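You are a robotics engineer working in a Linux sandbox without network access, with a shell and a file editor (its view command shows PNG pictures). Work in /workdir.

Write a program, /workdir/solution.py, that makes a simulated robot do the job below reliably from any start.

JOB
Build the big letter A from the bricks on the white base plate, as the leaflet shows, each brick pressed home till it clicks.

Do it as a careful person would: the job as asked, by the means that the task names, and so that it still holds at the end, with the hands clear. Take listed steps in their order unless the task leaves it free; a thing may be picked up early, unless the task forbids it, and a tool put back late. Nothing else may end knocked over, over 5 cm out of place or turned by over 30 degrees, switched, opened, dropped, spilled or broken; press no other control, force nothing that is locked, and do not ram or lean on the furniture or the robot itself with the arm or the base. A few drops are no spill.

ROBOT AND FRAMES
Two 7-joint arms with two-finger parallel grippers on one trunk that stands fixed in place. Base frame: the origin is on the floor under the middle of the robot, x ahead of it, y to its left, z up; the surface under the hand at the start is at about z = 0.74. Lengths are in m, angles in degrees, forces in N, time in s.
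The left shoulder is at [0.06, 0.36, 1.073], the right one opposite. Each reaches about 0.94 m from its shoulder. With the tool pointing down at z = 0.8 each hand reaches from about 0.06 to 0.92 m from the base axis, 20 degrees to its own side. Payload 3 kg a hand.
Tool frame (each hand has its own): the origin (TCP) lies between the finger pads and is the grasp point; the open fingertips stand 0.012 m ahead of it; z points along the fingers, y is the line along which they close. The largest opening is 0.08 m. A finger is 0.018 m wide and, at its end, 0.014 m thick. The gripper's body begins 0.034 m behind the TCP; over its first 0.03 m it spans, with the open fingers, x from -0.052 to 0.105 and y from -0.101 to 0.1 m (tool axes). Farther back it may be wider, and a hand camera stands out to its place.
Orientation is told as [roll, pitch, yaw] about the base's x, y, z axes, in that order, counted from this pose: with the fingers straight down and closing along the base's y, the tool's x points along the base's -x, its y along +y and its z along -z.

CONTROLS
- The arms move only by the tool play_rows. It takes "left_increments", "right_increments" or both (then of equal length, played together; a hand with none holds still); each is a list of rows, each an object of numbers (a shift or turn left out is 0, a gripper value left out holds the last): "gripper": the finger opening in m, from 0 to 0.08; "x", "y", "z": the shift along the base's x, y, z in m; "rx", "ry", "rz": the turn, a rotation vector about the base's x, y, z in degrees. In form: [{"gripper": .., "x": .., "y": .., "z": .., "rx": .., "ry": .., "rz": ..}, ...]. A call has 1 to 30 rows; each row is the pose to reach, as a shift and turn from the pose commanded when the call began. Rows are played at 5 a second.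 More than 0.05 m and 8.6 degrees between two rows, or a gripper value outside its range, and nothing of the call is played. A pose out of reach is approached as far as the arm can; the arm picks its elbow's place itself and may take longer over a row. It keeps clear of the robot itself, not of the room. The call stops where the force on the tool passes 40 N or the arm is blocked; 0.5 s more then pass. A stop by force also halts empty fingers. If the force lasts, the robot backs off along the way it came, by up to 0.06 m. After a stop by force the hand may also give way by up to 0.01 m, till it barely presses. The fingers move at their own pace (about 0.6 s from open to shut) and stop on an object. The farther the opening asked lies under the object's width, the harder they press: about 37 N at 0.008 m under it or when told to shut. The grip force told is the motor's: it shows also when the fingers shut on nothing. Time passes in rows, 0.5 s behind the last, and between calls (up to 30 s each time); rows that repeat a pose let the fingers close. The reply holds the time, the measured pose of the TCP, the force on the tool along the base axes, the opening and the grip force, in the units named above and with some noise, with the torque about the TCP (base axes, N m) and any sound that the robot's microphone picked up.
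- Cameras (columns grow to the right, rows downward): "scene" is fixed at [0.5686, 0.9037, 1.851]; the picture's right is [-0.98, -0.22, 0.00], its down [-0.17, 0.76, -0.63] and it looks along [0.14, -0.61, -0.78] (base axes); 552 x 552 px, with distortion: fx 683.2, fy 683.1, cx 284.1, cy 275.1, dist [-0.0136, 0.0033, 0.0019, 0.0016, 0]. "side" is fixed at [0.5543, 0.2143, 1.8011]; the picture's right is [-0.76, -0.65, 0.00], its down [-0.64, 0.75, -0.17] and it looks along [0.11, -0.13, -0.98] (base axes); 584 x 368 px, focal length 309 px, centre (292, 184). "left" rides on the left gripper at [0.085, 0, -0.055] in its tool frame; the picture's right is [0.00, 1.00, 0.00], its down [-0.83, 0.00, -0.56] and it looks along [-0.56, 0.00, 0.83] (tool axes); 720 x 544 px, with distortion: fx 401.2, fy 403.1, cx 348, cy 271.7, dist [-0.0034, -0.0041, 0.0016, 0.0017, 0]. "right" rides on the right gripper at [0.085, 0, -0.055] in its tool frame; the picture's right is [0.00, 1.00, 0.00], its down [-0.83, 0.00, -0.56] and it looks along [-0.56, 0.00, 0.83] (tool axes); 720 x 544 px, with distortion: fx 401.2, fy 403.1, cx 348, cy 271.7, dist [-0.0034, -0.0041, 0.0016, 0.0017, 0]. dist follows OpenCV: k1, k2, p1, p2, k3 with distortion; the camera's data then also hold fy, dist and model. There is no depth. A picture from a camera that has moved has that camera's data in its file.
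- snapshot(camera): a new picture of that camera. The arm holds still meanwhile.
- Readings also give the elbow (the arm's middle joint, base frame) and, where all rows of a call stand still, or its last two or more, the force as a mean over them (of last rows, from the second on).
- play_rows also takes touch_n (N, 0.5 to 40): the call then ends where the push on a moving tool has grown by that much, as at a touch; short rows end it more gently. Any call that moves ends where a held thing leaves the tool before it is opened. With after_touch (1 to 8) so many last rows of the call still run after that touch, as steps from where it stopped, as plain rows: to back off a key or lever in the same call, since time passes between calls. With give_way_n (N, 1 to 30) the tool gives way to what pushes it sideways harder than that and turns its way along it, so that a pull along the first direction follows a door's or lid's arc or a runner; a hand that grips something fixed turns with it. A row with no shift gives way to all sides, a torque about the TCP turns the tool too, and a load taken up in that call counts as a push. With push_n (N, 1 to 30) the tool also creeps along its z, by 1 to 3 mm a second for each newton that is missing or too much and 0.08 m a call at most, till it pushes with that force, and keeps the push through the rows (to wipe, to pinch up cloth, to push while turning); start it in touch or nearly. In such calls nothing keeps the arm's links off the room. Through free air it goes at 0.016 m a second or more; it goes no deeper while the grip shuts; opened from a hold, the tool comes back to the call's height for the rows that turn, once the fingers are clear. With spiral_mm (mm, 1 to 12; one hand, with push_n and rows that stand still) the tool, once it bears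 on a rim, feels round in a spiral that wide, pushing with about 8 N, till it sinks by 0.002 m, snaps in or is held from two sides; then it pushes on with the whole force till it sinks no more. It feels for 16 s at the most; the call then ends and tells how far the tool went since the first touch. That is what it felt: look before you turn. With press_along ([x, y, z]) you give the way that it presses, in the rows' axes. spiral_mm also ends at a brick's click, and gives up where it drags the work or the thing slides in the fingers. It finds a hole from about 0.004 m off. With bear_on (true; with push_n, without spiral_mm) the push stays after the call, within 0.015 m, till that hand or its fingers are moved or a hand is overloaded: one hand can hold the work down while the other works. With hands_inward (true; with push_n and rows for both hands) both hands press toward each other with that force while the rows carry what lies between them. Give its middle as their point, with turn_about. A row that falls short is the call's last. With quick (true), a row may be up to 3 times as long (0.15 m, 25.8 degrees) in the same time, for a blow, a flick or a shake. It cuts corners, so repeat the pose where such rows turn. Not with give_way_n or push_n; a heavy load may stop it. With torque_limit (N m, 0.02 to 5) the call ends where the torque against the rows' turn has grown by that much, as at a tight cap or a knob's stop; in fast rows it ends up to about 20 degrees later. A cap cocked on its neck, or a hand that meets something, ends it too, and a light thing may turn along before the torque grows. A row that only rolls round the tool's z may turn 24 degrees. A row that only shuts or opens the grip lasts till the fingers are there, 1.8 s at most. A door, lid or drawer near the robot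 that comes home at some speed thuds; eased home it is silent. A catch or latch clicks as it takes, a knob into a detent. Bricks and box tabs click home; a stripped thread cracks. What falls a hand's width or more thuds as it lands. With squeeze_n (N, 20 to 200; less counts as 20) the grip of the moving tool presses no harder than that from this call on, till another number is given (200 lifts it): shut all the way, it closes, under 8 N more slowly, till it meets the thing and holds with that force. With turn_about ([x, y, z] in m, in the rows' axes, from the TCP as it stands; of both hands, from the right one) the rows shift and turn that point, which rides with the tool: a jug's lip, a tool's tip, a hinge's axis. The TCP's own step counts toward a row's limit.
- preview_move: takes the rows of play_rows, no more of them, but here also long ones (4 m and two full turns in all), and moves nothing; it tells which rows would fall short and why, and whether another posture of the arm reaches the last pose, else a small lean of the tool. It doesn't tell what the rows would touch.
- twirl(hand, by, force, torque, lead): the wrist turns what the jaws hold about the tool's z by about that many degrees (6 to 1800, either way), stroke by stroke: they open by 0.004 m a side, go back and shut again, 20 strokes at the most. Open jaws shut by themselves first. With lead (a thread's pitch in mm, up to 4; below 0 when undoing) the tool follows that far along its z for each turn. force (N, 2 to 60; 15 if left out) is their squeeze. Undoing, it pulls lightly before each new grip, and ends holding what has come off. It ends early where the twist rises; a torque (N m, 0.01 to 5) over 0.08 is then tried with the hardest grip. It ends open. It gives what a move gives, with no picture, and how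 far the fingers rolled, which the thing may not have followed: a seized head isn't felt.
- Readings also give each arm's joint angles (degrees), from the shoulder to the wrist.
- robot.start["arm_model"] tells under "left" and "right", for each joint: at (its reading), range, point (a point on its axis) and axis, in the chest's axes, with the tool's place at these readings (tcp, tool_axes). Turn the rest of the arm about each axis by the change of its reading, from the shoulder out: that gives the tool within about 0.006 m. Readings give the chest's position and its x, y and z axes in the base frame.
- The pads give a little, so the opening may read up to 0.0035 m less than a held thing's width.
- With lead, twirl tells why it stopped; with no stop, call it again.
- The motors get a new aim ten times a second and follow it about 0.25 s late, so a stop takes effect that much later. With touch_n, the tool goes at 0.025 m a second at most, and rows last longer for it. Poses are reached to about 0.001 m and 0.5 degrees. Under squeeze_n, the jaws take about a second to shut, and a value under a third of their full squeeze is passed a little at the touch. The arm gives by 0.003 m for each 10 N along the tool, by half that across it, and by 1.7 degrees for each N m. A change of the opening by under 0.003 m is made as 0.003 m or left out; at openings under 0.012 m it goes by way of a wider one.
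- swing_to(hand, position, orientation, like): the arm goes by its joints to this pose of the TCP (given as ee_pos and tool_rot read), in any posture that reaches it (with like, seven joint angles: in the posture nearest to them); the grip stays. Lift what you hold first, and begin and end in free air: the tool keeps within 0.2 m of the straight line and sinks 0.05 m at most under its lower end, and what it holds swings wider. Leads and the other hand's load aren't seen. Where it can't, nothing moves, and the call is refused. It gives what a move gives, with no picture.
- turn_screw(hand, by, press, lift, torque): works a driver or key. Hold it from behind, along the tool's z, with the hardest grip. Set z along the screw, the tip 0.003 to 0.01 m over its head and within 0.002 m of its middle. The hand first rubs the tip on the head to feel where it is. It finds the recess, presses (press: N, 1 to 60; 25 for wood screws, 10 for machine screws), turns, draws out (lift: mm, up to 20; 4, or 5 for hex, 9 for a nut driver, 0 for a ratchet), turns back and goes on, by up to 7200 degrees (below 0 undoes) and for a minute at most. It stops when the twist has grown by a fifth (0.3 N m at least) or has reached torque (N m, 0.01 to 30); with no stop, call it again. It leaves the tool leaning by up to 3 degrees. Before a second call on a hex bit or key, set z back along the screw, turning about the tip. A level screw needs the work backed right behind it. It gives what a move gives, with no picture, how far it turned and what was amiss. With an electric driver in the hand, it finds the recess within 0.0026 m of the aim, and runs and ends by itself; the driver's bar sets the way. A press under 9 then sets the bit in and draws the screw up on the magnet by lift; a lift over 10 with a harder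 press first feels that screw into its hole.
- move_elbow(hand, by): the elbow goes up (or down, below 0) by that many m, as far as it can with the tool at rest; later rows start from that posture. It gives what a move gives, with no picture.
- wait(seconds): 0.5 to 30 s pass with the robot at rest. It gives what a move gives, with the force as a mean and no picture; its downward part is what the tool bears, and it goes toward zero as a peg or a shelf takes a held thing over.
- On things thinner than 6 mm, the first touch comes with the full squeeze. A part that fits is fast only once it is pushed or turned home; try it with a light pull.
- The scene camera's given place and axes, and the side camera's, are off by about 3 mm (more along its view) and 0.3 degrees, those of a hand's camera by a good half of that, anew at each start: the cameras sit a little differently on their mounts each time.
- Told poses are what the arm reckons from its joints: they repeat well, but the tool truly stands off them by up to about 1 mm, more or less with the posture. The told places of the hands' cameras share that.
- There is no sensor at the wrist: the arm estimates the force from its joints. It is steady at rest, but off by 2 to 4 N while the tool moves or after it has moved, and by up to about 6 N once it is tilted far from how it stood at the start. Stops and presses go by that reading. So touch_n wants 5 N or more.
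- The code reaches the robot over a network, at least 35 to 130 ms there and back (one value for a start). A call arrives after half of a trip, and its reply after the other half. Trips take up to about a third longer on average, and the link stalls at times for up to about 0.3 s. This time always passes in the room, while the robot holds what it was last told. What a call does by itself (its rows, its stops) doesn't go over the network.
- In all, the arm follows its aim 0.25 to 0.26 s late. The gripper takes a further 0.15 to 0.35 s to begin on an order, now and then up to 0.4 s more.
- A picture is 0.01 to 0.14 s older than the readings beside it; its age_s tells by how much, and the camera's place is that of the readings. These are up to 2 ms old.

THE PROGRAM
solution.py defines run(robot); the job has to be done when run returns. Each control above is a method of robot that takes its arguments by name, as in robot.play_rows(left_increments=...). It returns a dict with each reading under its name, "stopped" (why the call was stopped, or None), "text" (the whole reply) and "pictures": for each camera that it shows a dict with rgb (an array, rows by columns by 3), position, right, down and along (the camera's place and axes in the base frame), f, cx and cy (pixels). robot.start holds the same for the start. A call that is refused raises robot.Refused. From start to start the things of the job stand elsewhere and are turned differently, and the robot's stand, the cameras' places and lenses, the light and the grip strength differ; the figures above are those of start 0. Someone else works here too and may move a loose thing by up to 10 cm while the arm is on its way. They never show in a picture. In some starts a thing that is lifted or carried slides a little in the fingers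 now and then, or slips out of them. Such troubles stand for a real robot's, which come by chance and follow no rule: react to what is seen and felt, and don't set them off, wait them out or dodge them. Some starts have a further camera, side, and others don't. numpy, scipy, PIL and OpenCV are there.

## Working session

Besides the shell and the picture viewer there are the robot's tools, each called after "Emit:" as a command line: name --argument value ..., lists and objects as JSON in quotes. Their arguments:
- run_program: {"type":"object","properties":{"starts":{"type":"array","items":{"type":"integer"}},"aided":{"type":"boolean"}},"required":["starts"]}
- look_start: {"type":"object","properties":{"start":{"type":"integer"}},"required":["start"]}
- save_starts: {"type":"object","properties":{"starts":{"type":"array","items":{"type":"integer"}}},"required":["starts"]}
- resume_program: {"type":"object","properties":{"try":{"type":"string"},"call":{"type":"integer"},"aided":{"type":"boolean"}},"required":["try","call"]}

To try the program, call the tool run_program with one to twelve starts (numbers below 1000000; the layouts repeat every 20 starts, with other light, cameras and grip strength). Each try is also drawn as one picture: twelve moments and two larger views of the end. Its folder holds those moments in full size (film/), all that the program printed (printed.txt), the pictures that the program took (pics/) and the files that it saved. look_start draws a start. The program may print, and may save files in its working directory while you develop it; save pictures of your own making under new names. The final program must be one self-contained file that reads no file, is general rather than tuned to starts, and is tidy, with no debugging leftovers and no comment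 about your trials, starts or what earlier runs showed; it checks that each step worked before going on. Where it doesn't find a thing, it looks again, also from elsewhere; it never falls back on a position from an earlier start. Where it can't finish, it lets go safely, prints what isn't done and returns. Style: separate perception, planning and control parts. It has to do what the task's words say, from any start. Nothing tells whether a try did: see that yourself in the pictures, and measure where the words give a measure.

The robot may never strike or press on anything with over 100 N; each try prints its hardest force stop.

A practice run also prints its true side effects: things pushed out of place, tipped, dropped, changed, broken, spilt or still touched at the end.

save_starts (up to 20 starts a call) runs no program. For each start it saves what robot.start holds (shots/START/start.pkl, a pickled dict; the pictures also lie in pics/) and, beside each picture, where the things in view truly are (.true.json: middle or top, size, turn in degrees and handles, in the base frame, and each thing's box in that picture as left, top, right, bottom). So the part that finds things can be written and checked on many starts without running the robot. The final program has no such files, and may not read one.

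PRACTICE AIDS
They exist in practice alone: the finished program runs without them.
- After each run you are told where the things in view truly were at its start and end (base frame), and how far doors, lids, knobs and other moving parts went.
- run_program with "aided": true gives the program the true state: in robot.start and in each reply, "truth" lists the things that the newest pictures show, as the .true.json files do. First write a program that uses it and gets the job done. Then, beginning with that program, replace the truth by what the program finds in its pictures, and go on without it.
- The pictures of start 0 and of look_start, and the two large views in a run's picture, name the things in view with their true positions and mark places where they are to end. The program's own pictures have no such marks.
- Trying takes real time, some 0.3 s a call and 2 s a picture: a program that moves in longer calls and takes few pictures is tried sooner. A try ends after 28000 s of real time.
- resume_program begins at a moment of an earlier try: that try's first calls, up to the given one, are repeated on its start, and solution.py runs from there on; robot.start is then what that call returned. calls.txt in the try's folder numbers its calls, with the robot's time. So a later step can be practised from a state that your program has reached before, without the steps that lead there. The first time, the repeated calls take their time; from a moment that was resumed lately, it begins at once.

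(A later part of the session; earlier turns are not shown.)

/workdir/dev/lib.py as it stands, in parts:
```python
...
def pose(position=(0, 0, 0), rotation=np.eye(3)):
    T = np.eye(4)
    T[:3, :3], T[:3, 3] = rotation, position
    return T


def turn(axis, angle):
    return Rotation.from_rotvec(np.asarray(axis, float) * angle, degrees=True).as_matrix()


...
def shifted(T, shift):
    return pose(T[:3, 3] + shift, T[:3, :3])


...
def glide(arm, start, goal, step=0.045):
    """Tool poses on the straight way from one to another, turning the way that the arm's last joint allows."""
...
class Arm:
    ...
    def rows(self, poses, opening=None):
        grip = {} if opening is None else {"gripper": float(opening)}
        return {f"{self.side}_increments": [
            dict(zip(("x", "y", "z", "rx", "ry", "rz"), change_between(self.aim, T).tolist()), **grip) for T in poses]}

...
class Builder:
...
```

```bash
cd /workdir; cat dev/src/40_plan.py dev/src/50_arm.py
```

```text
# ============================================================ planning

ARM_LENGTH = 0.708                      # from shoulder to wrist, with the elbow still a little bent
WRIST_BEHIND, WRIST_ASIDE = 0.207, 0.088
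MOST_ROLL, MOST_TILT = 150, 56          # of the tool: from its last joint's middle, and from straight down
MOST_ACROSS = 0.27                      # how far a hand goes into the other one's half of the table
GRIP_HEIGHT = 0.0175                    # of the TCP over an upright brick's underside

Grasp = namedtuple("Grasp", "hold width cost")      # hold: the tool's pose in the brick's frame
Plan = namedtuple("Plan", "cost arm brick grasp opening goal final")    # final: the goal is in the letter


class Solids:
    """A set of boxes, packed for telling distances."""

    def __init__(self, boxes):
        self.middles = np.array([apply(T, (low + high) / 2) for T, low, high in boxes]).reshape(-1, 3)
        self.halves = np.array([(high - low) / 2 for _, low, high in boxes]).reshape(-1, 3)
        self.axes = np.array([T[:3, :3].T for T, _, _ in boxes]).reshape(-1, 3, 3)
        self.corners = np.array([corners_of(box) for box in boxes]).reshape(-1, 3)
        self.radii = np.linalg.norm(self.halves, axis=1)

    def gaps(self, others, T=np.eye(4), most=0.03):
        """How far each box, moved by T, is from the others (by separating axes); below 0 where they overlap."""
        between = others.middles - apply(T, self.middles)[:, None]
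        i, j = np.nonzero(np.linalg.norm(between, axis=-1) - self.radii[:, None] - others.radii < most)
        own, theirs = self.axes[i] @ T[:3, :3].T, others.axes[j]
        crossed = np.cross(own[:, :, None], theirs[:, None]).reshape(-1, 9, 3)
        axes = np.concatenate([own, theirs, unit(crossed + 1e-9 * Z)], 1)
        extents = sum(np.sum(np.abs(axes @ sides.transpose(0, 2, 1)) * halves[:, None], -1)
                      for sides, halves in ((own, self.halves[i]), (theirs, others.halves[j])))
        gaps = np.full(len(self.radii), most)
        np.minimum.at(gaps, i, (np.abs(np.sum(axes * between[i, j][:, None], -1)) - extents).max(1))
        return gaps


def gap(box, others):
    return Solids([box]).gaps(Solids(others))[0]


@functools.cache
def hand(opening):
    return Solids(hand_boxes(np.eye(4), opening))


def strain(arm, tools):
    """A cost for each of an array of tool poses: 0 where the arm is at ease, infinite where it can't get there."""
    z = tools[:, :3, 2]
    back = arm.shoulder - (tools[:, :3, 3] - WRIST_BEHIND * z)
    aside = unit(back - np.sum(back * z, 1, keepdims=True) * z)
    stretch = np.linalg.norm(back - WRIST_ASIDE * aside, axis=1)
    roll = np.degrees(np.arctan2(np.sum(aside * tools[:, :3, 1], 1), np.sum(aside * tools[:, :3, 0], 1)))
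    roll = np.abs(wrap(roll - arm.middle_roll))
    tilt = np.degrees(np.arccos(np.clip(-z[:, 2], -1, 1)))
    across = -arm.outward * tools[:, 1, 3]
    cost = (np.maximum(stretch - 0.675, 0) / 0.01 + np.maximum(roll - 100, 0) / 30 + tilt / 12
            + np.maximum(across - 0.08, 0) / 0.04)
    possible = (stretch < ARM_LENGTH) & (roll < MOST_ROLL) & (tilt < MOST_TILT) & (across < MOST_ACROSS)
    return np.where(possible, cost, np.inf)


@functools.cache
def grasps_of(shape, for_building):
    """The ways to hold a brick between two opposite faces. For building it is held high, from above,
    and near its middle."""
    a, b, _ = shape.high
    middle = -0.005 * shape.sloped
    along = [middle, -0.002] if shape.sloped else [0, -0.004, 0.004, -0.008, 0.008, -0.013, 0.013]
    across, heights = [0, -0.005, 0.005], [GRIP_HEIGHT]
    angles = [0, -10, 10, -20, 20, -28, 28]
    if not for_building:
        along = [middle, -0.010, 0.002] if shape.sloped else [0, -0.008, 0.008, 0.008 - a, a - 0.008]
        heights, angles = [GRIP_HEIGHT, 0.0115, 0.0055], [base + step for base in range(0, 360, 90)
                                                           for step in (0, -18, 18, -36, 36, 45)]
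    faces = [(np.eye(3), 2 * b, grid(along, [0], heights))]
    if shape is SHORT or (shape.sloped and not for_building):
        faces.append((turn(Z, 90), 2 * a, grid([0], across, [0.004] if shape.sloped else heights)))
    if not for_building:
        thickness = BRICK_H + STUD_H
        faces.append((turn(X, 90), thickness, grid([-0.008] if shape.sloped else along, across, [thickness / 2])))
    grasps = []
    for rank, (axes, width, points) in enumerate(faces):
        for point, angle, half in itertools.product(points, angles, SHORT.turns):
            hold = pose(point, axes @ turn(Y, angle) @ DOWN) @ half
            if for_building:    # the fingertips stay as high as straight ones, over the studs below
                hold = shifted(hold, (GRIP_HEIGHT - FINGERTIP - apply(hold, hand(width).corners[:16])[:, 2].min()) * Z)
            off_middle = 0 if for_building else min(np.hypot(point[0] - middle, point[1]), 0.02)
            if hand(width).gaps(Solids([shape.box(np.eye(4))]), hold)[4:].min() > 0.003:
                grasps.append(Grasp(hold, width, 1.5 * rank + off_middle / 0.008))
    return grasps


def opening_for(tool, width, obstacles, extras):
    """The widest of the openings (so much more than the width) at which the hand is clear, or None."""
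    def clear(opening):
        gaps = hand(opening).gaps(obstacles, tool, 0.005)
        return gaps[:2].min() > 0.0005 and gaps[2:].min() > 0.003

    return next((width + extra for extra in extras if clear(width + extra)), None) if clear(width) else None


def grasp_costs(arms, brick, grasps):
    """For each arm and grasp, the cost of holding a brick as it lies; infinite if the hand would meet the floor."""
    tools = brick.pose @ np.array([grasp.hold for grasp in grasps])
    lowest = (tools[:, 2, :3] @ hand(0.05).corners.T).min(1) + tools[:, 2, 3]
    return np.where(lowest > min(brick.foot, TABLE_Z + 0.006) + 0.001, [strain(arm, tools) for arm in arms], np.inf)


def transfers(arms, brick, goals, obstacles, press_point=None, limit=400):
    """The plans that take a brick to one of the goal poses in one grasp, the best first.
    A brick that is to be built in is best held over the middle of the studs that it goes on: the press point."""
    if not goals:
        return
    final = press_point is not None
    grasps = grasps_of(brick.shape, final)
    picks = brick.pose @ np.array([grasp.hold for grasp in grasps])
    effort = [np.linalg.norm((picks - arm.pose)[:, :3] * (0.3, 0.3, 0.3, 5), axis=(1, 2)) for arm in arms]
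    taking = grasp_costs(arms, brick, grasps) + effort + [grasp.cost for grasp in grasps]
    totals = taking + np.array([grasp_costs(arms, Brick(brick.kind, goal), grasps) for goal in goals])
    if final:
        grips = np.array([apply(goal, [grasp.hold[:3, 3] for grasp in grasps]) for goal in goals])
        totals += np.linalg.norm((grips - press_point)[:, None, :, :2], axis=-1) / 0.006
    openings, waiting = {}, []
    for flat in np.argsort(totals, axis=None)[:np.isfinite(totals).sum()]:
        g, a, i = np.unravel_index(flat, totals.shape)
        while waiting and waiting[0].cost <= totals[g, a, i]:
            yield waiting.pop(0)
        if i not in openings:
            openings[i] = opening_for(picks[i], grasps[i].width, obstacles, (0.024, 0.016, 0.010, 0.006))
        limit -= bool(openings[i])
        if limit < 0:
            break
        if openings[i] and opening_for(goals[g] @ grasps[i].hold, grasps[i].width, obstacles, [0.012]):
            tight = max(0.016 - (openings[i] - grasps[i].width), 0) / 0.003
            plan = Plan(totals[g, a, i] + tight, arms[a], brick, grasps[i], openings[i], goals[g], final)
            bisect.insort(waiting, plan, key=lambda one: one.cost)
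    yield from waiting


def lying_poses(shape, base, point, obstacles):
    """The poses, all round, in which a shape lies on that face at a point with room about it."""
    body = Solids([shape.box(np.eye(4))])
    poses = (shape.resting(turn(Z, yaw) @ swing(base, -Z), point) for yaw in range(0, 360, 20))
    return [T for T in poses if body.gaps(obstacles, T)[0] > 0.008]


def free_spots(scene, obstacles, near, count=12):
    """Points in the trays and on the table between them that have the most room about them."""
    corners = np.vstack([corners_of(box) for tray in scene.trays for box in rim_boxes(tray)]
                        + [corners_of(PLATE.box(scene.plate))])
    outline = ConvexHull(corners[:, :2])
    points = raster(outline.min_bound, outline.max_bound, 0.015, TABLE_Z).reshape(-1, 3)
    points = points[np.max(points[:, :2] @ outline.equations[:, :2].T + outline.equations[:, 2], 1) < -0.035]
    room = Solids([Box(pose(point), np.zeros(3), 0.03 * Z) for point in points]).gaps(obstacles, most=0.08)
    spots = []
    for point in points[np.argsort(0.04 * np.linalg.norm(points - near, axis=1) - room)]:
        if len(spots) < count and all(np.linalg.norm(point - other) > 0.04 for other in spots):
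            spots.append(np.r_[point[:2], scene.floor_at(point)])
    return spots


def lowest_face(brick):
    return min([-Z, Z, Y, -Y, X, -X], key=lambda face: brick.pose[2, :3] @ face)


def leavings(arm, goals, obstacles):
    """Those of the goal poses at which an arm can leave its brick as it holds it, the easiest first."""
    tools = np.array(goals).reshape(-1, 4, 4) @ inverse(arm.held.pose)
    costs = strain(arm, tools) + [angle_between(tool, arm.pose) / 1000 for tool in tools]
    for i in np.argsort(costs)[:np.isfinite(costs).sum()]:
        lowest = apply(tools[i], hand(WIDE_OPEN).corners)[:, 2].min()
        clear = hand(arm.opening + 0.012).gaps(obstacles, tools[i], 0.005).min() > -0.0003
        if clear and lowest > min(Brick(arm.held.kind, goals[i]).foot, TABLE_Z + TRAY_FLOOR):
            yield goals[i]


def ways_to_put_down(arm, scene):
    """Poses at which the held brick can be left for now, upright if that is possible."""
    obstacles, brick = Solids(scene.obstacles()), arm.held.carried(arm.pose)
    spots = free_spots(scene, obstacles, brick.middle)
    for base, spot in itertools.product((-Z, lowest_face(brick)), spots):
        yield from itertools.islice(leavings(arm, lying_poses(brick.shape, base, spot, obstacles), obstacles), 2)


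class Planner:
    """Finds what to do next for one place in the letter."""

    def __init__(self, arms, scene, slot):
        self.arms, self.scene, self.kind, self.goal = arms, scene, slot.kind, slot.carried(scene.plate)
        self.press_point = apply(self.goal.pose, np.vstack(supports(slot)).mean(0))

    def building(self, brick, obstacles):
        goals = [self.goal.pose @ half for half in brick.shape.turns]
        return transfers(self.arms, brick, goals, obstacles, self.press_point)

    def righting_in_place(self, brick, obstacles):
        poses = lying_poses(brick.shape, -Z, np.r_[brick.middle[:2], brick.foot], obstacles)
        return transfers(self.arms, brick, poses, obstacles)

    def laying(self, brick, base, obstacles, onward=None):
        """The plans that lay a brick on that face at a free spot from which `onward` has a plan."""
        for spot in free_spots(self.scene, obstacles, brick.middle):
            poses = lying_poses(brick.shape, base, spot, obstacles)
            if any(transfers(self.arms, brick, poses, obstacles)):
                poses = [T for T in poses if onward is None or any(onward(Brick(brick.kind, T), obstacles))]
                yield from itertools.islice(transfers(self.arms, brick, poses, obstacles), 2)

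    def plans(self):
        """The most direct ways first: build a brick in; lay it upright where it can be built in from;
        turn it part of the way; move a neighbour out of its way."""
        scene = self.scene
        on_plate = [brick for brick in scene.loose if gap(brick.box, [PLATE.box(scene.plate)]) < 0.01]
        bricks = [brick for brick in scene.loose if brick.kind == self.kind]
        bricks = {brick: Solids(scene.obstacles(brick)) for brick in [b for b in bricks if b in on_plate] or bricks}
        yield from heapq.merge(*(self.building(*entry) for entry in bricks.items()
                                 if gap(self.goal.box, [other.box for other in on_plate if other is not entry[0]]) > 0),
                               key=lambda plan: plan.cost)
        for brick, obstacles in bricks.items():
            yield from self.laying(brick, -Z, obstacles, self.building)
        for brick, obstacles in bricks.items():
            for base in (Y, -Y, -X, X) if tilt_of(brick.pose) > 30 else ():
                yield from self.laying(brick, base, obstacles, self.righting_in_place)
        near = [other for other in scene.loose if other not in bricks
                and (other in on_plate or gap(other.box, [brick.box for brick in bricks]) < 0.025)]
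        for brick in near + list(bricks):
            yield from self.laying(brick, lowest_face(brick), Solids(scene.obstacles(brick)))


def poking(rotation, point):
    """The tool's pose with that rotation at which the shut fingertips rest on a point."""
    tips = hand(0.0).corners[:16] @ rotation.T
    return pose(point - tips[tips[:, 2] < tips[:, 2].min() + 0.002].mean(0), rotation)


def glide(arm, start, goal, step=0.045):
    """Tool poses on the straight way from one to another, turning the way that the arm's last joint allows."""
    def yaw_of(T):
        easy = heading(T[:3, 3] - arm.shoulder) + arm.middle_roll
        return easy + wrap(heading((swing(T[:3, 2], -Z) @ T[:3, :3] @ DOWN)[:, 0]) - easy)

    first, last = yaw_of(start), yaw_of(goal)
    lean = np.degrees(np.arccos(np.clip(start[:3, 2] @ goal[:3, 2], -1, 1)))
    count = int(max(distance(start, goal) / step, np.hypot(1.3 * lean, 1.2 * (last - first)) / 8.0)) + 1
    return [pose((1 - f) * start[:3, 3] + f * goal[:3, 3],
                 swing(-Z, unit((1 - f) * start[:3, 2] + f * goal[:3, 2])) @ turn(Z, first + f * (last - first)) @ DOWN)
            for f in np.arange(1, count + 1) / count]


def route(arm, start, goal, obstacles, held=None):
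    """Waypoints from one tool pose to another: up, across with the hand and its load clear of all, and down."""
    points = np.vstack([hand(WIDE_OPEN).corners] + ([held.hull] if held else []))
    corners = np.vstack([np.linspace(*corners_of(box)[ends], 8) for box in obstacles for ends in ([1, 7], [3, 5])]
                        + [np.empty((0, 3))])
    height = 0.0
    for T in [start] + glide(arm, start, goal, 0.02):
        placed = apply(T, points)
        below = placed[:, 2] - T[2, 3]
        radii = np.linalg.norm(placed[:, :2] - T[:2, 3], axis=1)
        near = np.linalg.norm(corners[:, None, :2] - T[:2, 3], axis=-1) < radii + 0.03
        height = max(height, TABLE_Z + 0.03 - below.min(), np.max((corners[:, 2:] - below)[near], initial=0))
    height += 0.012
    up, over = (shifted(T, max(height - T[2, 3], 0) * Z) for T in (start, goal))
    return [T for T, end in ((up, start), (over, goal)) if distance(T, end) > 0.002] + [goal]


def viewpoint(x, y, z=1.08, lean=20):
    return pose((x, y, z), turn(Y, lean) @ DOWN)


# ============================================================ control

STIFFNESS = 2100        # N for each metre that the tool is commanded into something
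HARDEST_PRESS = 37


class Setback(Exception):
    """A step didn't work; the job looks again and makes a new plan."""


class Arm:
    """One arm with its gripper and camera."""

    def __init__(self, robot, side):
        self.robot, self.side = robot, side
        self.outward = 1 if side == "left" else -1
        model = robot.start["arm_model"][side]
        self.shoulder = np.add(robot.start["chest position"], np.array(model["point"][0]) @ robot.start["chest axes"])
        self.middle_roll = np.mean(model["range"][-1])
        self.mount = self.white = None
        self.held = None        # the brick in the fingers, in the tool's frame
        self.read(robot.start)
        self.aim = self.pose    # the commanded pose, from which rows count

    def read(self, reply):
        rotation = Rotation.from_euler("xyz", reply[f"{self.side}_tool_rot"], degrees=True).as_matrix()
        self.pose = pose(reply[f"{self.side}_ee_pos"], rotation @ DOWN)
        self.opening = reply[f"{self.side}_grip_width"]
        self.force = np.array(reply[f"{self.side}_wrist_force"])
        self.stopped = reply.get("stopped")
        self.text = reply.get("text")
        self.clicked = "click" in str(reply.get("heard"))

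    def rows(self, poses, opening=None):
        grip = {} if opening is None else {"gripper": float(opening)}
        return {f"{self.side}_increments": [
            dict(zip(("x", "y", "z", "rx", "ry", "rz"), change_between(self.aim, T).tolist()), **grip) for T in poses]}

    def play(self, poses, opening=None, **options):
        """Play one call's rows, and notice if the held brick has left the fingers."""
        try:
            self.read(self.robot.play_rows(**self.rows(poses, opening), **options))
        except self.robot.Refused as refusal:
            raise Setback(f"a move was refused: {refusal}") from refusal
        self.aim = self.pose if self.stopped else poses[-1]
        if self.stopped and not options: note("    STOP " + self.stopped[:110])
        if self.held and self.opening < 0.012:
            raise Setback(f"the {self.held.name} slipped out of the fingers")

    def move(self, *waypoints, opening=None):
        """Go through free air, lingering for a row at each corner."""
        poses = []
        for start, goal in zip((self.aim,) + waypoints, waypoints):
            poses += poses[-1:] + glide(self, start, goal)
        while poses:
            count = len(poses) if len(poses) <= 30 else min(30, len(poses) - 4)
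            self.play(poses[:count], opening)
            short = distance(self.pose, self.aim)
            if short > 0.0015: note(f"    short {short*1000:.1f} {angle_between(self.pose, self.aim):.1f} " + self.text[-300:] * bool(short > 0.003))
            self.aim = blend(self.aim, self.pose, 1.0 if short > 0.003 else 0.2)
            if self.stopped or short > 0.02:
                raise Setback(f"the {self.side} arm was held up: {self.stopped}")
            poses = poses[count:]
            if poses:
                poses = glide(self, self.aim, poses[0]) + poses[1:]

    def can_move(self, *waypoints):
        poses = [T for start, goal in zip((self.aim,) + waypoints, waypoints) for T in glide(self, start, goal)]
        picked = np.unique(np.linspace(0, len(poses) - 1, 30).round().astype(int))
        return f"{self.side} hand would fall short" not in self.robot.preview_move(**self.rows([poses[i] for i in picked]))

    def rise(self, height):
        self.move(shifted(self.aim, height * Z))

    def feel_down(self, goal, force, step):
        """Go slowly to a pose, but stop at a touch."""
        self.play(glide(self, self.aim, goal, max(step, distance(self.aim, goal) / 28)), touch_n=force)

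    def press(self, force, travel=0.0, seat=None):
        """Push straight down with that force, then ever harder till there is a click, and ease off again.
        Says whether it clicked."""
        depth = travel + force / STIFFNESS
        for _ in range(6):
            count = int(depth / 0.0018) + 1
            self.play([shifted(self.aim, -min(i / count, 1) * depth * Z) for i in range(1, count + 2)])
            note("pressed", self, seat)
            if self.clicked or self.stopped or self.force[2] > HARDEST_PRESS - 2:
                break
            depth = min(6, HARDEST_PRESS - self.force[2]) / STIFFNESS
        clicked, rest = self.clicked, shifted(self.pose, 0.0002 * Z)
        self.play([blend(self.aim, rest, 0.6), rest])
        return clicked or self.clicked

    def grip(self, opening):
        self.play([self.aim], opening)

    def release(self, opening):
        self.held = None
        self.grip(opening)

    def look(self):
        """A new picture of the hand's camera; the first one with open fingers also calibrates it."""
        picture = self.robot.snapshot(camera=self.side)["pictures"][self.side]
        remember(self)
        if self.white is None:
            self.white = white_of(View(picture))
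        if self.mount is None and self.opening > WIDE_OPEN - 0.0002:
            self.mount = mount_of(View(picture))
        view = View(picture, CAMERA_MOUNT if self.mount is None else self.mount, self.white)
        return view.without(Box(T, low - 0.0015, high + 0.0015) for T, low, high in finger_boxes(view.tool, self.opening))


    def past_load(self, view):
        """The view with the held brick as a blocker."""
        return view.without([self.held.carried(view.tool).box] if self.held else [])
```

```bash
cd /workdir; cat dev/src/60_job.py dev/src/90_debug.py
```

```text
# ============================================================ the job

LOOKOUTS = [(0.50, 0.27), (0.62, 0.20), (0.44, 0.40), (0.50, 0.0), (0.66, 0.38), (0.38, 0.14), (0.70, 0.04)]
LOOK_HEIGHT, HOVER_HEIGHT = 0.08, 0.04
ATTEMPTS = 12           # picks for one place in the letter
PRESSES = 4             # tries to seat a brick from one grasp
STUD_FORCE = 3.3        # about what it takes to press one stud home


class Builder:
    def __init__(self, robot):
        self.arms = [Arm(robot, "left"), Arm(robot, "right")]
        self.scene = Scene()

    # ---- getting about

    def park(self, arm):
        goal = pose((0.36, 0.56 * arm.outward, 1.05), swing(arm.pose[:3, 2], -Z) @ arm.pose[:3, :3])
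        if np.isinf(strain(arm, goal[None])[0]):
            goal = pose(goal[:3, 3], DOWN)
        arm.move(*route(arm, arm.aim, goal, self.scene.obstacles(), arm.held))

    def make_room(self, arm, *goals):
        """Park the other hand unless it is up in the air and far enough from where this one goes."""
        other = self.arms[arm is self.arms[0]]
        clear = min(0.54, 0.42 + max(other.outward * T[1, 3] for T in goals))
        if other.outward * other.pose[1, 3] < clear or other.pose[2, 3] < 0.95:
            self.park(other)

    def way_to(self, arm, goal):
        return route(arm, arm.aim, goal, self.scene.obstacles(), arm.held)

    def travel(self, arm, goal):
        """Bring a hand somewhere over the table, with the other one out of the way."""
        self.make_room(arm, goal)
        arm.move(*self.way_to(arm, goal), opening=None if arm.held else WIDE_OPEN)

    def survey(self, enough, near=None):
        """Look at the table from one place after another till enough is known; says whether it is."""
        scene = self.scene
        places = [(arm, viewpoint(x, arm.outward * y)) for x, y in LOOKOUTS for arm in self.arms]
        if near is not None:
            arm = self.arms[int(near[1] < 0)]
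            places = [(arm, viewpoint(np.clip(near[0] + dx, 0.35, 0.7), near[1] + dy, 1.04, 10))
                      for dx, dy in ((-0.06, 0), (0.02, 0.08), (0.02, -0.08))] + places
        for arm, place in places:
            if enough():
                break
            self.travel(arm, place)
            view = arm.past_load(arm.look())
            scene.see_trays(view)
            scene.see_build(view, anywhere=True)
            scene.see_bricks(view)
            note(f"    survey {arm.side} {np.round(place[:3, 3], 2)} missing {[k.colour + k.shape.name for k in scene.missing()]}")
        return enough()

    def search(self, kind, near=None):
        """Look for a brick that isn't where it was, at last also as one that may have fallen over."""
        scene, looks = self.scene, itertools.count()

        def found():
            if next(looks) == 2:
                scene.tumbled.add(kind)
            return scene.surplus(kind) == 0

        self.survey(found, near)

    # ---- taking a brick

    def choose(self, slot):
        """The best plan for a place in the letter that the arm can truly follow, or None."""
        for plan in itertools.islice(Planner(self.arms, self.scene, slot).plans(), 30):
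            arm, hold = plan.arm, plan.grasp.hold
            pick, obstacles = plan.brick.pose @ hold, self.scene.obstacles(plan.brick)
            onward = route(arm, pick, plan.goal @ hold, obstacles, Brick(plan.brick.kind, inverse(hold)))
            self.make_room(arm, pick, onward[-1])
            if arm.can_move(*route(arm, arm.aim, pick, obstacles), *onward):
                return plan
            note(f"    preview refused {arm.side} {describe(plan)}")
        return None

    def approach(self, slot):
        """Bring the open hand just over a brick, looking on the way; returns the plan for it as last seen."""
        scene, stage, aim = self.scene, 0, None
        for _ in range(8):
            plan = self.choose(slot)
            if plan is None:
                scene.felt, scene.loose = [], [brick for brick in scene.loose if brick.kind != slot.kind]
                self.search(slot.kind)
                raise Setback(f"no way was found to take a {slot.name}")
            arm, pick = plan.arm, plan.brick.pose @ plan.grasp.hold
            as_aimed = (stage and plan.brick in scene.fresh and arm is aim[0] and angle_between(pick, aim[1]) < 30
                        and distance(pick, aim[1]) < (0.03 if stage == 1 else 0.015))
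            if stage and not as_aimed:
                note(f"    not as aimed at stage {stage}: fresh {plan.brick in scene.fresh} {distance(pick, aim[1]):.3f} {angle_between(pick, aim[1]):.0f}")
            stage, aim = stage + 1 if as_aimed else 1, (arm, pick)
            if stage == 3:
                return plan
            if stage == 1:
                self.travel(arm, pick @ pose((0.02, 0, -LOOK_HEIGHT)))
            else:
                arm.move(shifted(pick, 0.032 * Z), opening=max(plan.opening, 0.06))
            before = scene.surplus(plan.brick.kind)
            scene.see_bricks(arm.look())
            if scene.surplus(plan.brick.kind) < before:
                note("    target gone")
                self.search(plan.brick.kind, plan.brick.middle)
                stage = 0
        raise Setback(f"no {slot.name} could be seen well enough")

    def pick(self, plan):
        arm, brick = plan.arm, plan.brick
        tool = brick.pose @ plan.grasp.hold
        arm.move(shifted(tool, 0.028 * Z), opening=plan.opening)
        if abs(arm.opening - plan.opening) > 0.002:
            arm.grip(plan.opening)
        arm.feel_down(tool, 8, 0.005)
        if arm.pose[2, 3] - tool[2, 3] > 0.003:
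            self.scene.felt += under_fingertips(arm.pose, arm.opening)
            raise Setback(f"the fingers met something over the {brick.name}")
        arm.grip(0.0)
        if abs(arm.opening + 0.001 - plan.grasp.width) > 0.003:
            note(f"    opening {arm.opening}")
            arm.release(plan.opening)
            arm.rise(0.04)
            raise Setback(f"the fingers didn't close on the {brick.name} as planned")
        self.scene.loose.remove(brick)
        self.scene.felt = []
        held = brick.carried(inverse(arm.pose))
        arm.held = held.carried(pose(-held.middle[1] * Y))

    def measure_held(self, arm, view):
        """Update the held brick's pose from a picture; returns by how far it had slid."""
        held = fit_held(view, arm.held)
        if held is None:
            raise Setback(f"the {arm.held.name} can't be made out in the fingers")
        slid = np.linalg.norm(held.hull - arm.held.hull, axis=1).max()
        if slid > 0.0015:
            note(f"    SLID {slid * 1000:.1f} {np.round(1000 * (held.middle - arm.held.middle), 1)} {np.round(rotvec(held.pose[:3, :3] @ arm.held.pose[:3, :3].T), 1)}")
        arm.held = held
        return slid

    # ---- leaving a brick

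    def lay_down(self, arm, goal):
        """Set the held brick down at a pose and let it go."""
        self.travel(arm, shifted(goal @ inverse(arm.held.pose), 0.03 * Z))
        arm.held = fit_held(arm.look(), arm.held) or arm.held
        tool = goal @ inverse(arm.held.pose)
        arm.move(shifted(tool, 0.01 * Z))
        arm.feel_down(shifted(tool, -0.004 * Z), 5, 0.002)
        note("laid", arm, tool)
        self.let_go(arm)

    def let_go(self, arm):
        laid = arm.held.carried(arm.pose)
        self.scene.loose.append(laid)
        if tilt_of(laid.pose) > 10:
            self.scene.tumbled.add(laid.kind)
        arm.release(arm.opening + 0.013)
        arm.rise(0.04)

    def put_down(self, arm):
        """Free a hand of its brick."""
        for goal in ways_to_put_down(arm, self.scene):
            self.make_room(arm, goal)
            if arm.can_move(*self.way_to(arm, goal @ inverse(arm.held.pose))):
                return self.lay_down(arm, goal)
        raise Setback(f"no place was found to leave the {arm.held.name}")

    def seat_pose(self, arm, slot):
        """The tool's pose at which the held brick sits in its place."""
        goals = [slot.carried(self.scene.plate).pose @ half for half in slot.shape.turns]
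        for goal in leavings(arm, goals, Solids(self.scene.obstacles())):
            seat = goal @ inverse(arm.held.pose)
            if angle_between(seat, arm.pose) < 5 or arm.can_move(*self.way_to(arm, seat)):
                return seat
        raise Setback(f"the {slot.name} can't be built in as it is held")

    def hover(self, arm, slot):
        """Hold the brick over its place and measure both in one picture; says whether the plate was seen."""
        seat = self.seat_pose(arm, slot)
        aside = 0.045 * seat[:3, 1] * np.sign(seat[:3, 1] @ (arm.shoulder - seat[:3, 3])) * (slot.shape.high[0] > 0.03)
        self.travel(arm, shifted(seat, HOVER_HEIGHT * Z + aside))
        view = arm.look()
        self.measure_held(arm, view)
        before = self.scene.plate
        fit = self.scene.see_build(arm.past_load(view))
        note(f"    hover {fit and round(fit.share(), 2)} {fit and fit.hit.sum()} plate moved {np.round((self.scene.plate - before)[:3, 3] * 1000, 1)} {angle_between(before, self.scene.plate):.1f}")
        return bool(fit)

    def find_plate(self):
        scene, before = self.scene, self.scene.plate
        if not self.survey(lambda: scene.plate is not before, before[:3, 3]):
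            raise Setback("the plate can't be found")

    def set_on(self, arm, slot):
        """Lower the held brick onto its studs and press; says whether it clicked."""
        seat = self.seat_pose(arm, slot)
        spare = 0.0015 * slot.carried(self.scene.plate).pose[:3, 0] * slot.shape.sloped
        arm.move(shifted(seat, 0.028 * Z + spare), shifted(seat, 0.008 * Z + spare))
        view = arm.look()
        misfit("ready", self, arm, slot, view, seat)
        self.measure_held(arm, view)
        fit = fit_build(arm.past_load(view), self.scene.built, self.scene.plate, 0.002, 1.0)
        if fit:
            self.scene.plate = blend(self.scene.plate, fit.pose, 0.7)
        seat = self.seat_pose(arm, slot)
        arm.move(shifted(seat, 0.006 * Z))
        arm.feel_down(shifted(seat, -0.003 * Z), 6, 0.001)
        note("touch", arm, seat)
        clicked = arm.clicked or arm.press(min(STUD_FORCE * len(np.vstack(supports(slot))), 28), 0.001, seat)
        note("eased", arm, seat)
        misfit("after", self, arm, slot, arm.look(), seat)
        return clicked

    def is_caught(self, arm):
        """Try an unclicked brick with a small lift: it is on its studs unless the model is seen to stay behind."""
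        level, plate = arm.aim, self.scene.plate
        arm.rise(0.007)
        view = arm.look()
        arm.held = fit_held(view, arm.held) or arm.held
        fit = fit_build(arm.past_load(view), self.scene.built, plate)
        note(f"    caught? {fit and round(fit.share(), 2)} {fit and np.round((fit.pose - plate)[:3, 3] * 1000, 1)}")
        if fit and abs(fit.pose[2, 3] - plate[2, 3]) < 0.002:
            return False
        arm.feel_down(shifted(level, -0.004 * Z), 6, 0.001)
        return True

    def press_on_top(self, arm, slot):
        """Press a brick that sits on its studs with the shut fingertips, over each support in turn."""
        place, rotation = slot.carried(self.scene.plate).pose, arm.aim[:3, :3]
        points = [apply(place, (studs[:, 0].mean() - 0.005 * slot.shape.sloped, 0, BRICK_H + STUD_H))
                  for studs in supports(slot)]
        arm.grip(0.0)
        for point in points * 3 if len(points) > 1 else points * 2:
            tool = poking(rotation, point)
            arm.move(shifted(tool, 0.02 * Z), shifted(tool, 0.007 * Z))
            arm.feel_down(shifted(tool, -0.008 * Z), 6, 0.001)
            clicked = arm.clicked or arm.press(22, 0, tool)
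            arm.rise(0.02)
            if clicked:
                return True
        return False

    def build_in(self, arm, slot):
        """Press the held brick into its place and make sure that it is there."""
        for _ in range(PRESSES):
            if not self.hover(arm, slot):
                self.find_plate()
                continue
            clicked = self.set_on(arm, slot)
            if clicked or self.is_caught(arm):
                laid = arm.held.carried(arm.pose)
                arm.release(arm.opening + 0.013)
                arm.rise(0.05)
                if clicked or self.press_on_top(arm, slot):
                    self.scene.built.append(slot)
                    return self.confirm(arm, slot)
                self.scene.loose.append(laid)
                break
        raise Setback(f"the {slot.name} didn't click home")

    def confirm(self, arm, slot):
        if not self.scene.shows_newest(arm.look()):
            note("    NOT CONFIRMED")

    # ---- the whole

    def recover(self):
        """Get both hands empty, and find a brick that has fallen."""
        for arm in self.arms:
            if arm.held and arm.opening < 0.012:
                kind, arm.held = arm.held.kind, None
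                note(f"    lost at {np.round(arm.pose[:3, 3], 3)}")
                self.scene.tumbled.add(kind)
                self.search(kind, arm.pose[:3, 3])
                note("    found " + str([(np.round(b.middle, 3), np.round(b.pose[2, :3], 2)) for b in self.scene.loose if b.kind == kind]))
            elif arm.held:
                self.put_down(arm)

    def add(self, slot):
        """Get a brick into its place in the letter; says whether that worked."""
        for _ in range(ATTEMPTS):
            try:
                self.recover()
                plan = self.approach(slot)
                note(f"{slot.name}: {describe(plan)}")
                self.pick(plan)
                if plan.final:
                    self.build_in(plan.arm, slot)
                    return True
                self.lay_down(plan.arm, plan.goal)
            except Setback as setback:
                print(f"setback: {setback}")
        return False

    def build(self):
        scene = self.scene
        self.survey(lambda: scene.plate is not None and len(scene.trays) > 1 and not scene.missing())
        for slot in LETTER:
            if not self.add(slot):
                break
        for arm in self.arms:
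            try:
                self.park(arm)
            except Setback as setback:
                print(f"setback: {setback}")
        print(f"built {len(scene.built)} of {len(LETTER)}")


def run(robot):
    Builder(robot).build()


def note(text, arm=None, seat=None):
    if arm is None:
        return print(f"[{CALLS[0]}]", text)
    print("    %-18s" % text, np.round((arm.pose - seat)[:3, 3] * 1000, 1), np.round(rotvec(arm.pose[:3, :3] @ seat[:3, :3].T), 1),
          arm.force, "CLICK" * arm.clicked, "stop" * bool(arm.stopped))


def describe(plan):
    pick, leave = plan.brick.pose @ plan.grasp.hold, plan.goal @ plan.grasp.hold
    lean = lambda T: np.degrees(np.arccos(-T[2, 2]))
    return (f"{plan.arm.side} {'BUILD' if plan.final else 'LAY'} cost {plan.cost:.1f} open {plan.opening:.3f} hold {np.round(plan.grasp.hold[:3, 3] * 1000)} "
            f"from {np.round(pick[:3, 3], 3)} tilt {lean(pick):.0f} to {np.round(leave[:3, 3], 3)} tilt {lean(leave):.0f}" + ("" if plan.final else f" up {np.round(plan.goal[2, :3])}"))


def misfit(tag, builder, arm, slot, view, seat):
    """Where the picture puts the true seat relative to the aimed one, in tool axes."""
    held = fit_held(view, arm.held)
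    fit = fit_build(arm.past_load(view), builder.scene.built, builder.scene.plate)
    if held is None or fit is None:
        return print(f"    {tag}: held {bool(held)} build {bool(fit)}")
    goal = slot.carried(fit.pose).pose
    now = min([goal @ half @ inverse(held.pose) for half in slot.shape.turns], key=lambda T: angle_between(T, seat))
    base = seat if tag == "ready" else view.tool
    print(f"    {tag}: seen seat - {'aimed' if tag == 'ready' else 'tool'} (tool axes)", np.round(1000 * (now - base)[:3, 3] @ seat[:3, :3], 2),
          np.round(change_between(base, now)[3:] @ seat[:3, :3], 2), f"hits {fit.hit.sum()} {fit.share():.2f}")


def log(name, *things):
    import os
    if os.path.exists("solution.py") and not os.path.exists("dev"):
        print(*things, file=open(name + ".txt", "a"))


LOOKS, CALLS = [], [0]


def remember(arm):
    import pickle, sys
    scene = BUILDER.scene
    LOOKS.append(dict(side=arm.side, by=sys._getframe(2).f_code.co_name, mount=arm.mount, white=arm.white, opening=arm.opening, call=CALLS[0],
                      held=arm.held and (KINDS.index(arm.held.kind), arm.held.pose), plate=scene.plate, built=len(scene.built), trays=scene.trays,
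                      loose=[(KINDS.index(b.kind), b.pose) for b in scene.loose], tumbled=[KINDS.index(k) for k in scene.tumbled]))
    pickle.dump(LOOKS, open("looks.pkl", "wb"))


class Counted:
    def __init__(self, robot):
        self.robot = robot

    def __getattr__(self, name):
        if name in ("play_rows", "snapshot", "preview_move", "swing_to", "wait", "move_elbow"):
            CALLS[0] += 1
        return getattr(self.robot, name)


def run(robot):
    global BUILDER
    BUILDER = Builder(Counted(robot))
    BUILDER.build()
```

```bash
cd /workdir; grep -n -v "preview refused" runs/018_start15/printed.txt | sed -n 60,110p | cut -c1-220; grep "preview refused" runs/018_start15/printed.txt | head -5 | cut -c1-220; sed -n 140,156p runs/018_start15/calls.txt | cut -c1-300
```

```text
150:setback: no way was found to take a green 2x3 brick
181:[288]     survey left [0.5  0.27 1.08] missing []
182:setback: no way was found to take a green 2x3 brick
213:[323]     survey left [0.5  0.27 1.08] missing []
214:setback: no way was found to take a green 2x3 brick
245:[358]     survey left [0.5  0.27 1.08] missing []
246:setback: no way was found to take a green 2x3 brick
277:[393]     survey left [0.5  0.27 1.08] missing []
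278:setback: no way was found to take a green 2x3 brick
309:[428]     survey left [0.5  0.27 1.08] missing []
310:setback: no way was found to take a green 2x3 brick
341:[463]     survey left [0.5  0.27 1.08] missing []
342:setback: no way was found to take a green 2x3 brick
373:[498]     survey left [0.5  0.27 1.08] missing []
374:setback: no way was found to take a green 2x3 brick
375:[505] green 2x3 brick: left BUILD cost 0.2 open 0.056 hold [ 0.  0. 18.] from [0.437 0.286 0.762] tilt 0 to [ 0.627 -0.076  0.822] tilt 0
376:[511]     hover 0.99 726 plate moved [ 0.8  0.5 -0.7] 0.1
377:    ready: seen seat - aimed (tool axes) [-0.03  0.02  0.07] [-0.05  0.06 -0.06] hits 761 0.94
378:    touch              [-0.3  0.2  3.9] [ 0.1  0.1 -0.1] [0.1 0.5 0.7]  stop
379:    pressed            [ 0.9 -0.6  0.7] [-0.1 -0.1 -0.1] [-3.4  2.1 12.7] CLICK 
380:    eased              [ 1.  -0.5  0.7] [-0.1 -0.  -0.1] [-0.2  0.7  0.1]  
381:    after: seen seat - tool (tool axes) [ 0.11 -0.06  0.37] [-0.02 -0.05  0.09] hits 796 0.97
382:[521]     newest: 0.97 0.97 0.95
383:[528] green 2x3 brick: left BUILD cost 0.2 open 0.056 hold [ 0.  0. 18.] from [0.518 0.201 0.762] tilt 0 to [ 0.517 -0.07   0.821] tilt 0
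384:[534]     hover 0.91 750 plate moved [-0.1 -0.1 -0.2] 0.1
385:    ready: seen seat - aimed (tool axes) [-0.55 -0.06  0.13] [0.06 0.03 0.06] hits 668 0.94
386:    touch              [ 0.1 -0.   3.6] [-0.2  0.   0.1] [-0.8  0.8  0.5]  stop
387:    pressed            [ 0.8 -0.4  0.3] [0.1 0.1 0.1] [-1.8  2.1 15.5] CLICK 
388:    eased              [ 0.8 -0.4  0.3] [0.1 0.1 0.1] [-0.7  1.3  1.8]  
389:    after: seen seat - tool (tool axes) [0.35 0.09 0.12] [ 0.13 -0.12  0.07] hits 687 0.90
390:[544]     newest: 0.93 0.91 0.95
391:[551] yellow 2x10 brick: left BUILD cost 0.2 open 0.056 hold [ 0.  0. 18.] from [0.606 0.312 0.762] tilt 0 to [ 0.574 -0.074  0.84 ] tilt 0
392:[557]     hover 0.94 502 plate moved [ 0.   0.3 -0.3] 0.5
393:    ready: held True build False
394:    touch              [ 0.1 -0.3  4.7] [ 0.1 -0.1 -0.1] [-1.7  0.6  0.8]  stop
395:    pressed            [ 0.8 -0.9  3.8] [-0.2  0.1 -0.2] [-7.7  6.  26.3]  
396:    pressed            [ 1.2 -1.3  3.6] [-0.2 -0.1 -0.2] [-8.6  6.7 29.5]  
397:    pressed            [ 1.2 -1.3  3.3] [-0.3 -0.3 -0.2] [-9.7  7.2 35. ]  
398:    pressed            [ 1.3 -1.3  3.3] [-0.3 -0.3 -0.2] [-10.5   7.9  37.1]  
399:    eased              [ 1.2 -1.1  3.3] [-0.3 -0.4 -0.2] [-1.9  0.5  0.2]  
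400:    after: seen seat - tool (tool axes) [-0.11  0.14  3.13] [ 0.48  0.02 -0.06] hits 246 0.93
401:[569]     caught? None None
402:    pressed            [ 0.4 -0.9  3.1] [-0.2 -0.3 -0.1] [-5.7  4.1 17.7]  
403:    pressed            [ 1.  -0.9  0.7] [-0.2 -0.4 -0.1] [-4.6  4.  18.3]  
404:    pressed            [ 1.  -0.9  0.6] [-0.2 -0.5 -0.1] [-6.1  4.1 23.8]  
405:    pressed            [ 1.  -0.9  0.6] [-0.3 -0.5 -0.1] [-8.4  5.9 29.1]  
406:    pressed            [ 1.3 -1.1  0.6] [-0.3 -0.6 -0.1] [-9.7  7.  34.2]  
407:    pressed            [ 1.7 -1.4  0.7] [-0.3 -0.6 -0.1] [-10.    7.2  35.8]  
408:    pressed            [ 0.9 -0.4  2.1] [-0.3 -0.1 -0.1] [-3.9  3.1 16.3]  
409:[587]     STOP stopped in row 3 (left hand): the force on the tool passed its limit at 40 N (the readings are from after the 
410:    pressed            [ 0.8 -0.5  1.1] [-0.3 -0.1 -0.1] [-0.9  0.6  1.2]  stop
[152]     preview refused left left BUILD cost 0.5 open 0.056 hold [ 0.  0. 18.] from [0.437 0.286 0.762] tilt 0 to [ 0.628 -0.076  0.822] tilt 0
[153]     preview refused left left BUILD cost 0.5 open 0.056 hold [ 0.  0. 18.] from [0.437 0.286 0.762] tilt 0 to [ 0.628 -0.076  0.822] tilt 0
[154]     preview refused left left BUILD cost 0.8 open 0.056 hold [ 0.  0. 18.] from [0.518 0.2   0.761] tilt 0 to [ 0.628 -0.076  0.822] tilt 0
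[155]     preview refused left left BUILD cost 0.9 open 0.056 hold [ 0.  0. 18.] from [0.518 0.2   0.761] tilt 0 to [ 0.628 -0.076  0.822] tilt 0
[156]     preview refused left left BUILD cost 1.1 open 0.056 hold [-4.  0. 18.] from [0.437 0.282 0.762] tilt 0 to [ 0.632 -0.076  0.822] tilt 0
140 147.5 s play_rows
141 149.2 s play_rows
142 150.4 s play_rows
143 151.3 s play_rows
144 151.3 s snapshot
145 152.6 s play_rows
146 153.6 s play_rows
147 153.6 s snapshot
148 157.0 s play_rows
149 157.0 s preview_move
150 160.2 s play_rows
151 160.2 s snapshot
152 160.3 s preview_move
153 160.4 s preview_move
154 160.4 s preview_move
155 160.5 s preview_move
156 160.5 s preview_move
```

```bash
cd /workdir; cp solution.py dev/solution_018.py; grep -n "" runs/018_start15/printed.txt | sed -n '52,62p;86,92p' | cut -c1-200; cat dev/lib.py > solution.py; cat >> solution.py <<'EOF'

def run(robot):
    global BUILDER
    BUILDER = b = Builder(robot)
    arm = b.arms[0]
    print(robot.start["text"][:1200])
    print(arm.pose.round(3))
    for yaw in (0, 40, -40):
        goal = pose((0.628, -0.076, 0.83), turn(Z, yaw) @ arm.pose[:3,:3])
        ws = [shifted(arm.pose, 0.02*Z), shifted(goal, 0.05*Z), goal]
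        poses = [T for start, g in zip([arm.aim] + ws, ws) for T in glide(arm, start, g)]
        print(yaw, len(poses), robot.preview_move(**arm.rows(poses[:30])))
EOF
```

```text
52:    after: seen seat - tool (tool axes) [0.58 0.   0.02] [ 0.12 -0.11  0.03] hits 569 0.92
53:[147]     newest: 0.94 0.94 0.97
54:[150]     short 1.8 0.3 
55:[152]     preview refused left left BUILD cost 0.5 open 0.056 hold [ 0.  0. 18.] from [0.437 0.286 0.762] tilt 0 to [ 0.628 -0.076  0.822] tilt 0
56:[153]     preview refused left left BUILD cost 0.5 open 0.056 hold [ 0.  0. 18.] from [0.437 0.286 0.762] tilt 0 to [ 0.628 -0.076  0.822] tilt 0
57:[154]     preview refused left left BUILD cost 0.8 open 0.056 hold [ 0.  0. 18.] from [0.518 0.2   0.761] tilt 0 to [ 0.628 -0.076  0.822] tilt 0
58:[155]     preview refused left left BUILD cost 0.9 open 0.056 hold [ 0.  0. 18.] from [0.518 0.2   0.761] tilt 0 to [ 0.628 -0.076  0.822] tilt 0
59:[156]     preview refused left left BUILD cost 1.1 open 0.056 hold [-4.  0. 18.] from [0.437 0.282 0.762] tilt 0 to [ 0.632 -0.076  0.822] tilt 0
60:[157]     preview refused left left BUILD cost 1.1 open 0.056 hold [ 4.  0. 18.] from [0.437 0.29  0.762] tilt 0 to [ 0.624 -0.076  0.822] tilt 0
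61:[158]     preview refused left left BUILD cost 1.1 open 0.056 hold [ 4.  0. 18.] from [0.437 0.29  0.762] tilt 0 to [ 0.632 -0.076  0.822] tilt 0
62:[159]     preview refused left left BUILD cost 1.1 open 0.056 hold [-4.  0. 18.] from [0.437 0.282 0.762] tilt 0 to [ 0.624 -0.076  0.822] tilt 0
86:setback: no way was found to take a green 2x3 brick
87:[187]     preview refused left left BUILD cost 0.5 open 0.056 hold [ 0.  0. 18.] from [0.437 0.286 0.762] tilt 0 to [ 0.627 -0.076  0.822] tilt 0
88:[188]     preview refused left left BUILD cost 0.5 open 0.056 hold [ 0.  0. 18.] from [0.437 0.286 0.762] tilt 0 to [ 0.627 -0.076  0.822] tilt 0
89:[189]     preview refused left left BUILD cost 0.9 open 0.056 hold [ 0.  0. 18.] from [0.517 0.2   0.763] tilt 2 to [ 0.627 -0.076  0.822] tilt 0
90:[190]     preview refused left left BUILD cost 1.0 open 0.056 hold [ 0.  0. 18.] from [0.517 0.2   0.763] tilt 2 to [ 0.627 -0.076  0.822] tilt 0
91:[191]     preview refused left left BUILD cost 1.1 open 0.056 hold [ 4.  0. 18.] from [0.437 0.29  0.762] tilt 0 to [ 0.623 -0.076  0.822] tilt 0
92:[192]     preview refused left left BUILD cost 1.1 open 0.056 hold [-4.  0. 18.] from [0.437 0.282 0.762] tilt 0 to [ 0.631 -0.076  0.822] tilt 0
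```

Emit:
resume_program --try "018_start15" --call 151

```text
start 15: the program ran to its end; ended at 160 s after 3 calls; force stops 0; side effects: none; picture: runs/019_start15/film.png
truly, at the start (base frame, m): white base plate middle [0.569, -0.073, 0.745], turned 177.0 degrees; blue two-by-three brick middle [0.58, -0.332, 0.757], turned -70.0 degrees; blue two-by-three brick middle [0.485, -0.23, 0.757], turned -91.0 degrees; orange two-by-three brick middle [0.524, -0.407, 0.757], turned -175.0 degrees; orange two-by-three brick middle [0.44, 0.369, 0.757], turned -96.0 degrees; red two-by-three brick middle [0.474, -0.312, 0.757], turned -99.0 degrees; red two-by-three brick middle [0.568, -0.242, 0.757], turned -91.0 degrees; green two-by-three brick middle [0.518, 0.202, 0.757], turned -87.0 degrees; green two-by-three brick middle [0.437, 0.287, 0.757], turned -87.0 degrees; yellow two-by-ten brick middle [0.606, 0.312, 0.757], turned -93.0 degrees; blue two-by-three brick middle [0.521, 0.283, 0.757], turned -92.0 degrees; blue two-by-three brick middle [0.524, 0.365, 0.757], turned -90.0 degrees; orange two-by-three brick middle [0.63, -0.415, 0.757], turned -104.0 degrees; orange two-by-three brick middle [0.463, -0.393, 0.757], turned -97.0 degrees; pink two-by-six brick middle [0.647, -0.286, 0.757], turned -101.0 degrees; pink two-by-two sloped brick middle [0.434, 0.205, 0.757], turned -87.0 degrees
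truly, at the end (base frame, m): white base plate middle [0.571, -0.072, 0.745], turned 177.0 degrees; blue two-by-three brick middle [0.58, -0.332, 0.757], turned -70.0 degrees; blue two-by-three brick middle [0.485, -0.23, 0.757], turned -91.0 degrees; orange two-by-three brick middle [0.524, -0.407, 0.757], turned -175.0 degrees; orange two-by-three brick middle [0.643, -0.076, 0.777], turned -3.0 degrees; red two-by-three brick middle [0.515, -0.069, 0.797], turned -3.0 degrees; red two-by-three brick middle [0.627, -0.075, 0.797], turned -3.0 degrees; green two-by-three brick middle [0.518, 0.202, 0.757], turned -87.0 degrees; green two-by-three brick middle [0.437, 0.287, 0.757], turned -87.0 degrees; yellow two-by-ten brick middle [0.606, 0.312, 0.757], turned -93.0 degrees; blue two-by-three brick middle [0.499, -0.069, 0.758], turned -3.0 degrees; blue two-by-three brick middle [0.643, -0.076, 0.758], turned -3.0 degrees; orange two-by-three brick middle [0.499, -0.069, 0.777], turned -3.0 degrees; orange two-by-three brick middle [0.463, -0.393, 0.757], turned -97.0 degrees; pink two-by-six brick middle [0.647, -0.286, 0.757], turned -101.0 degrees; pink two-by-two sloped brick middle [0.434, 0.205, 0.757], turned -87.0 degrees
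taken
[[-0.047  0.999 -0.005  0.435]
 [ 0.999  0.047 -0.005  0.307]
 [-0.005 -0.005 -1.     0.841]
 [ 0.     0.     0.     1.   ]]
0 13 {'stopped': None, 'text': 'left hand would fall short: row 11, 12, 13 (row 11: joint 1 at its end (1 is at the shoulder); short by 0.027 m and 0.0 degrees; another posture of the arm reaches the last pose)', 'left hand would fall short': 'row 11, 12, 13 (row 11: joint 1 at its end (1 is at the shoulder); short by 0.027 m and 0.0 degrees; another posture of the arm reaches the last pose)', 'pictures': {}}
40 13 {'stopped': None, 'text': 'every row is in reach', 'every row is in reach': '', 'pictures': {}}
-40 13 {'stopped': None, 'text': 'left hand would fall short: row 11, 12, 13 (row 11: joint 1 at its end (1 is at the shoulder); short by 0.028 m and 3.0 degrees; another posture of the arm reaches the last pose)', 'left hand would fall short': 'row 11, 12, 13 (row 11: joint 1 at its end (1 is at the shoulder); short by 0.028 m and 3.0 degrees; another posture of the arm reaches the last pose)', 'pictures': {}}
```

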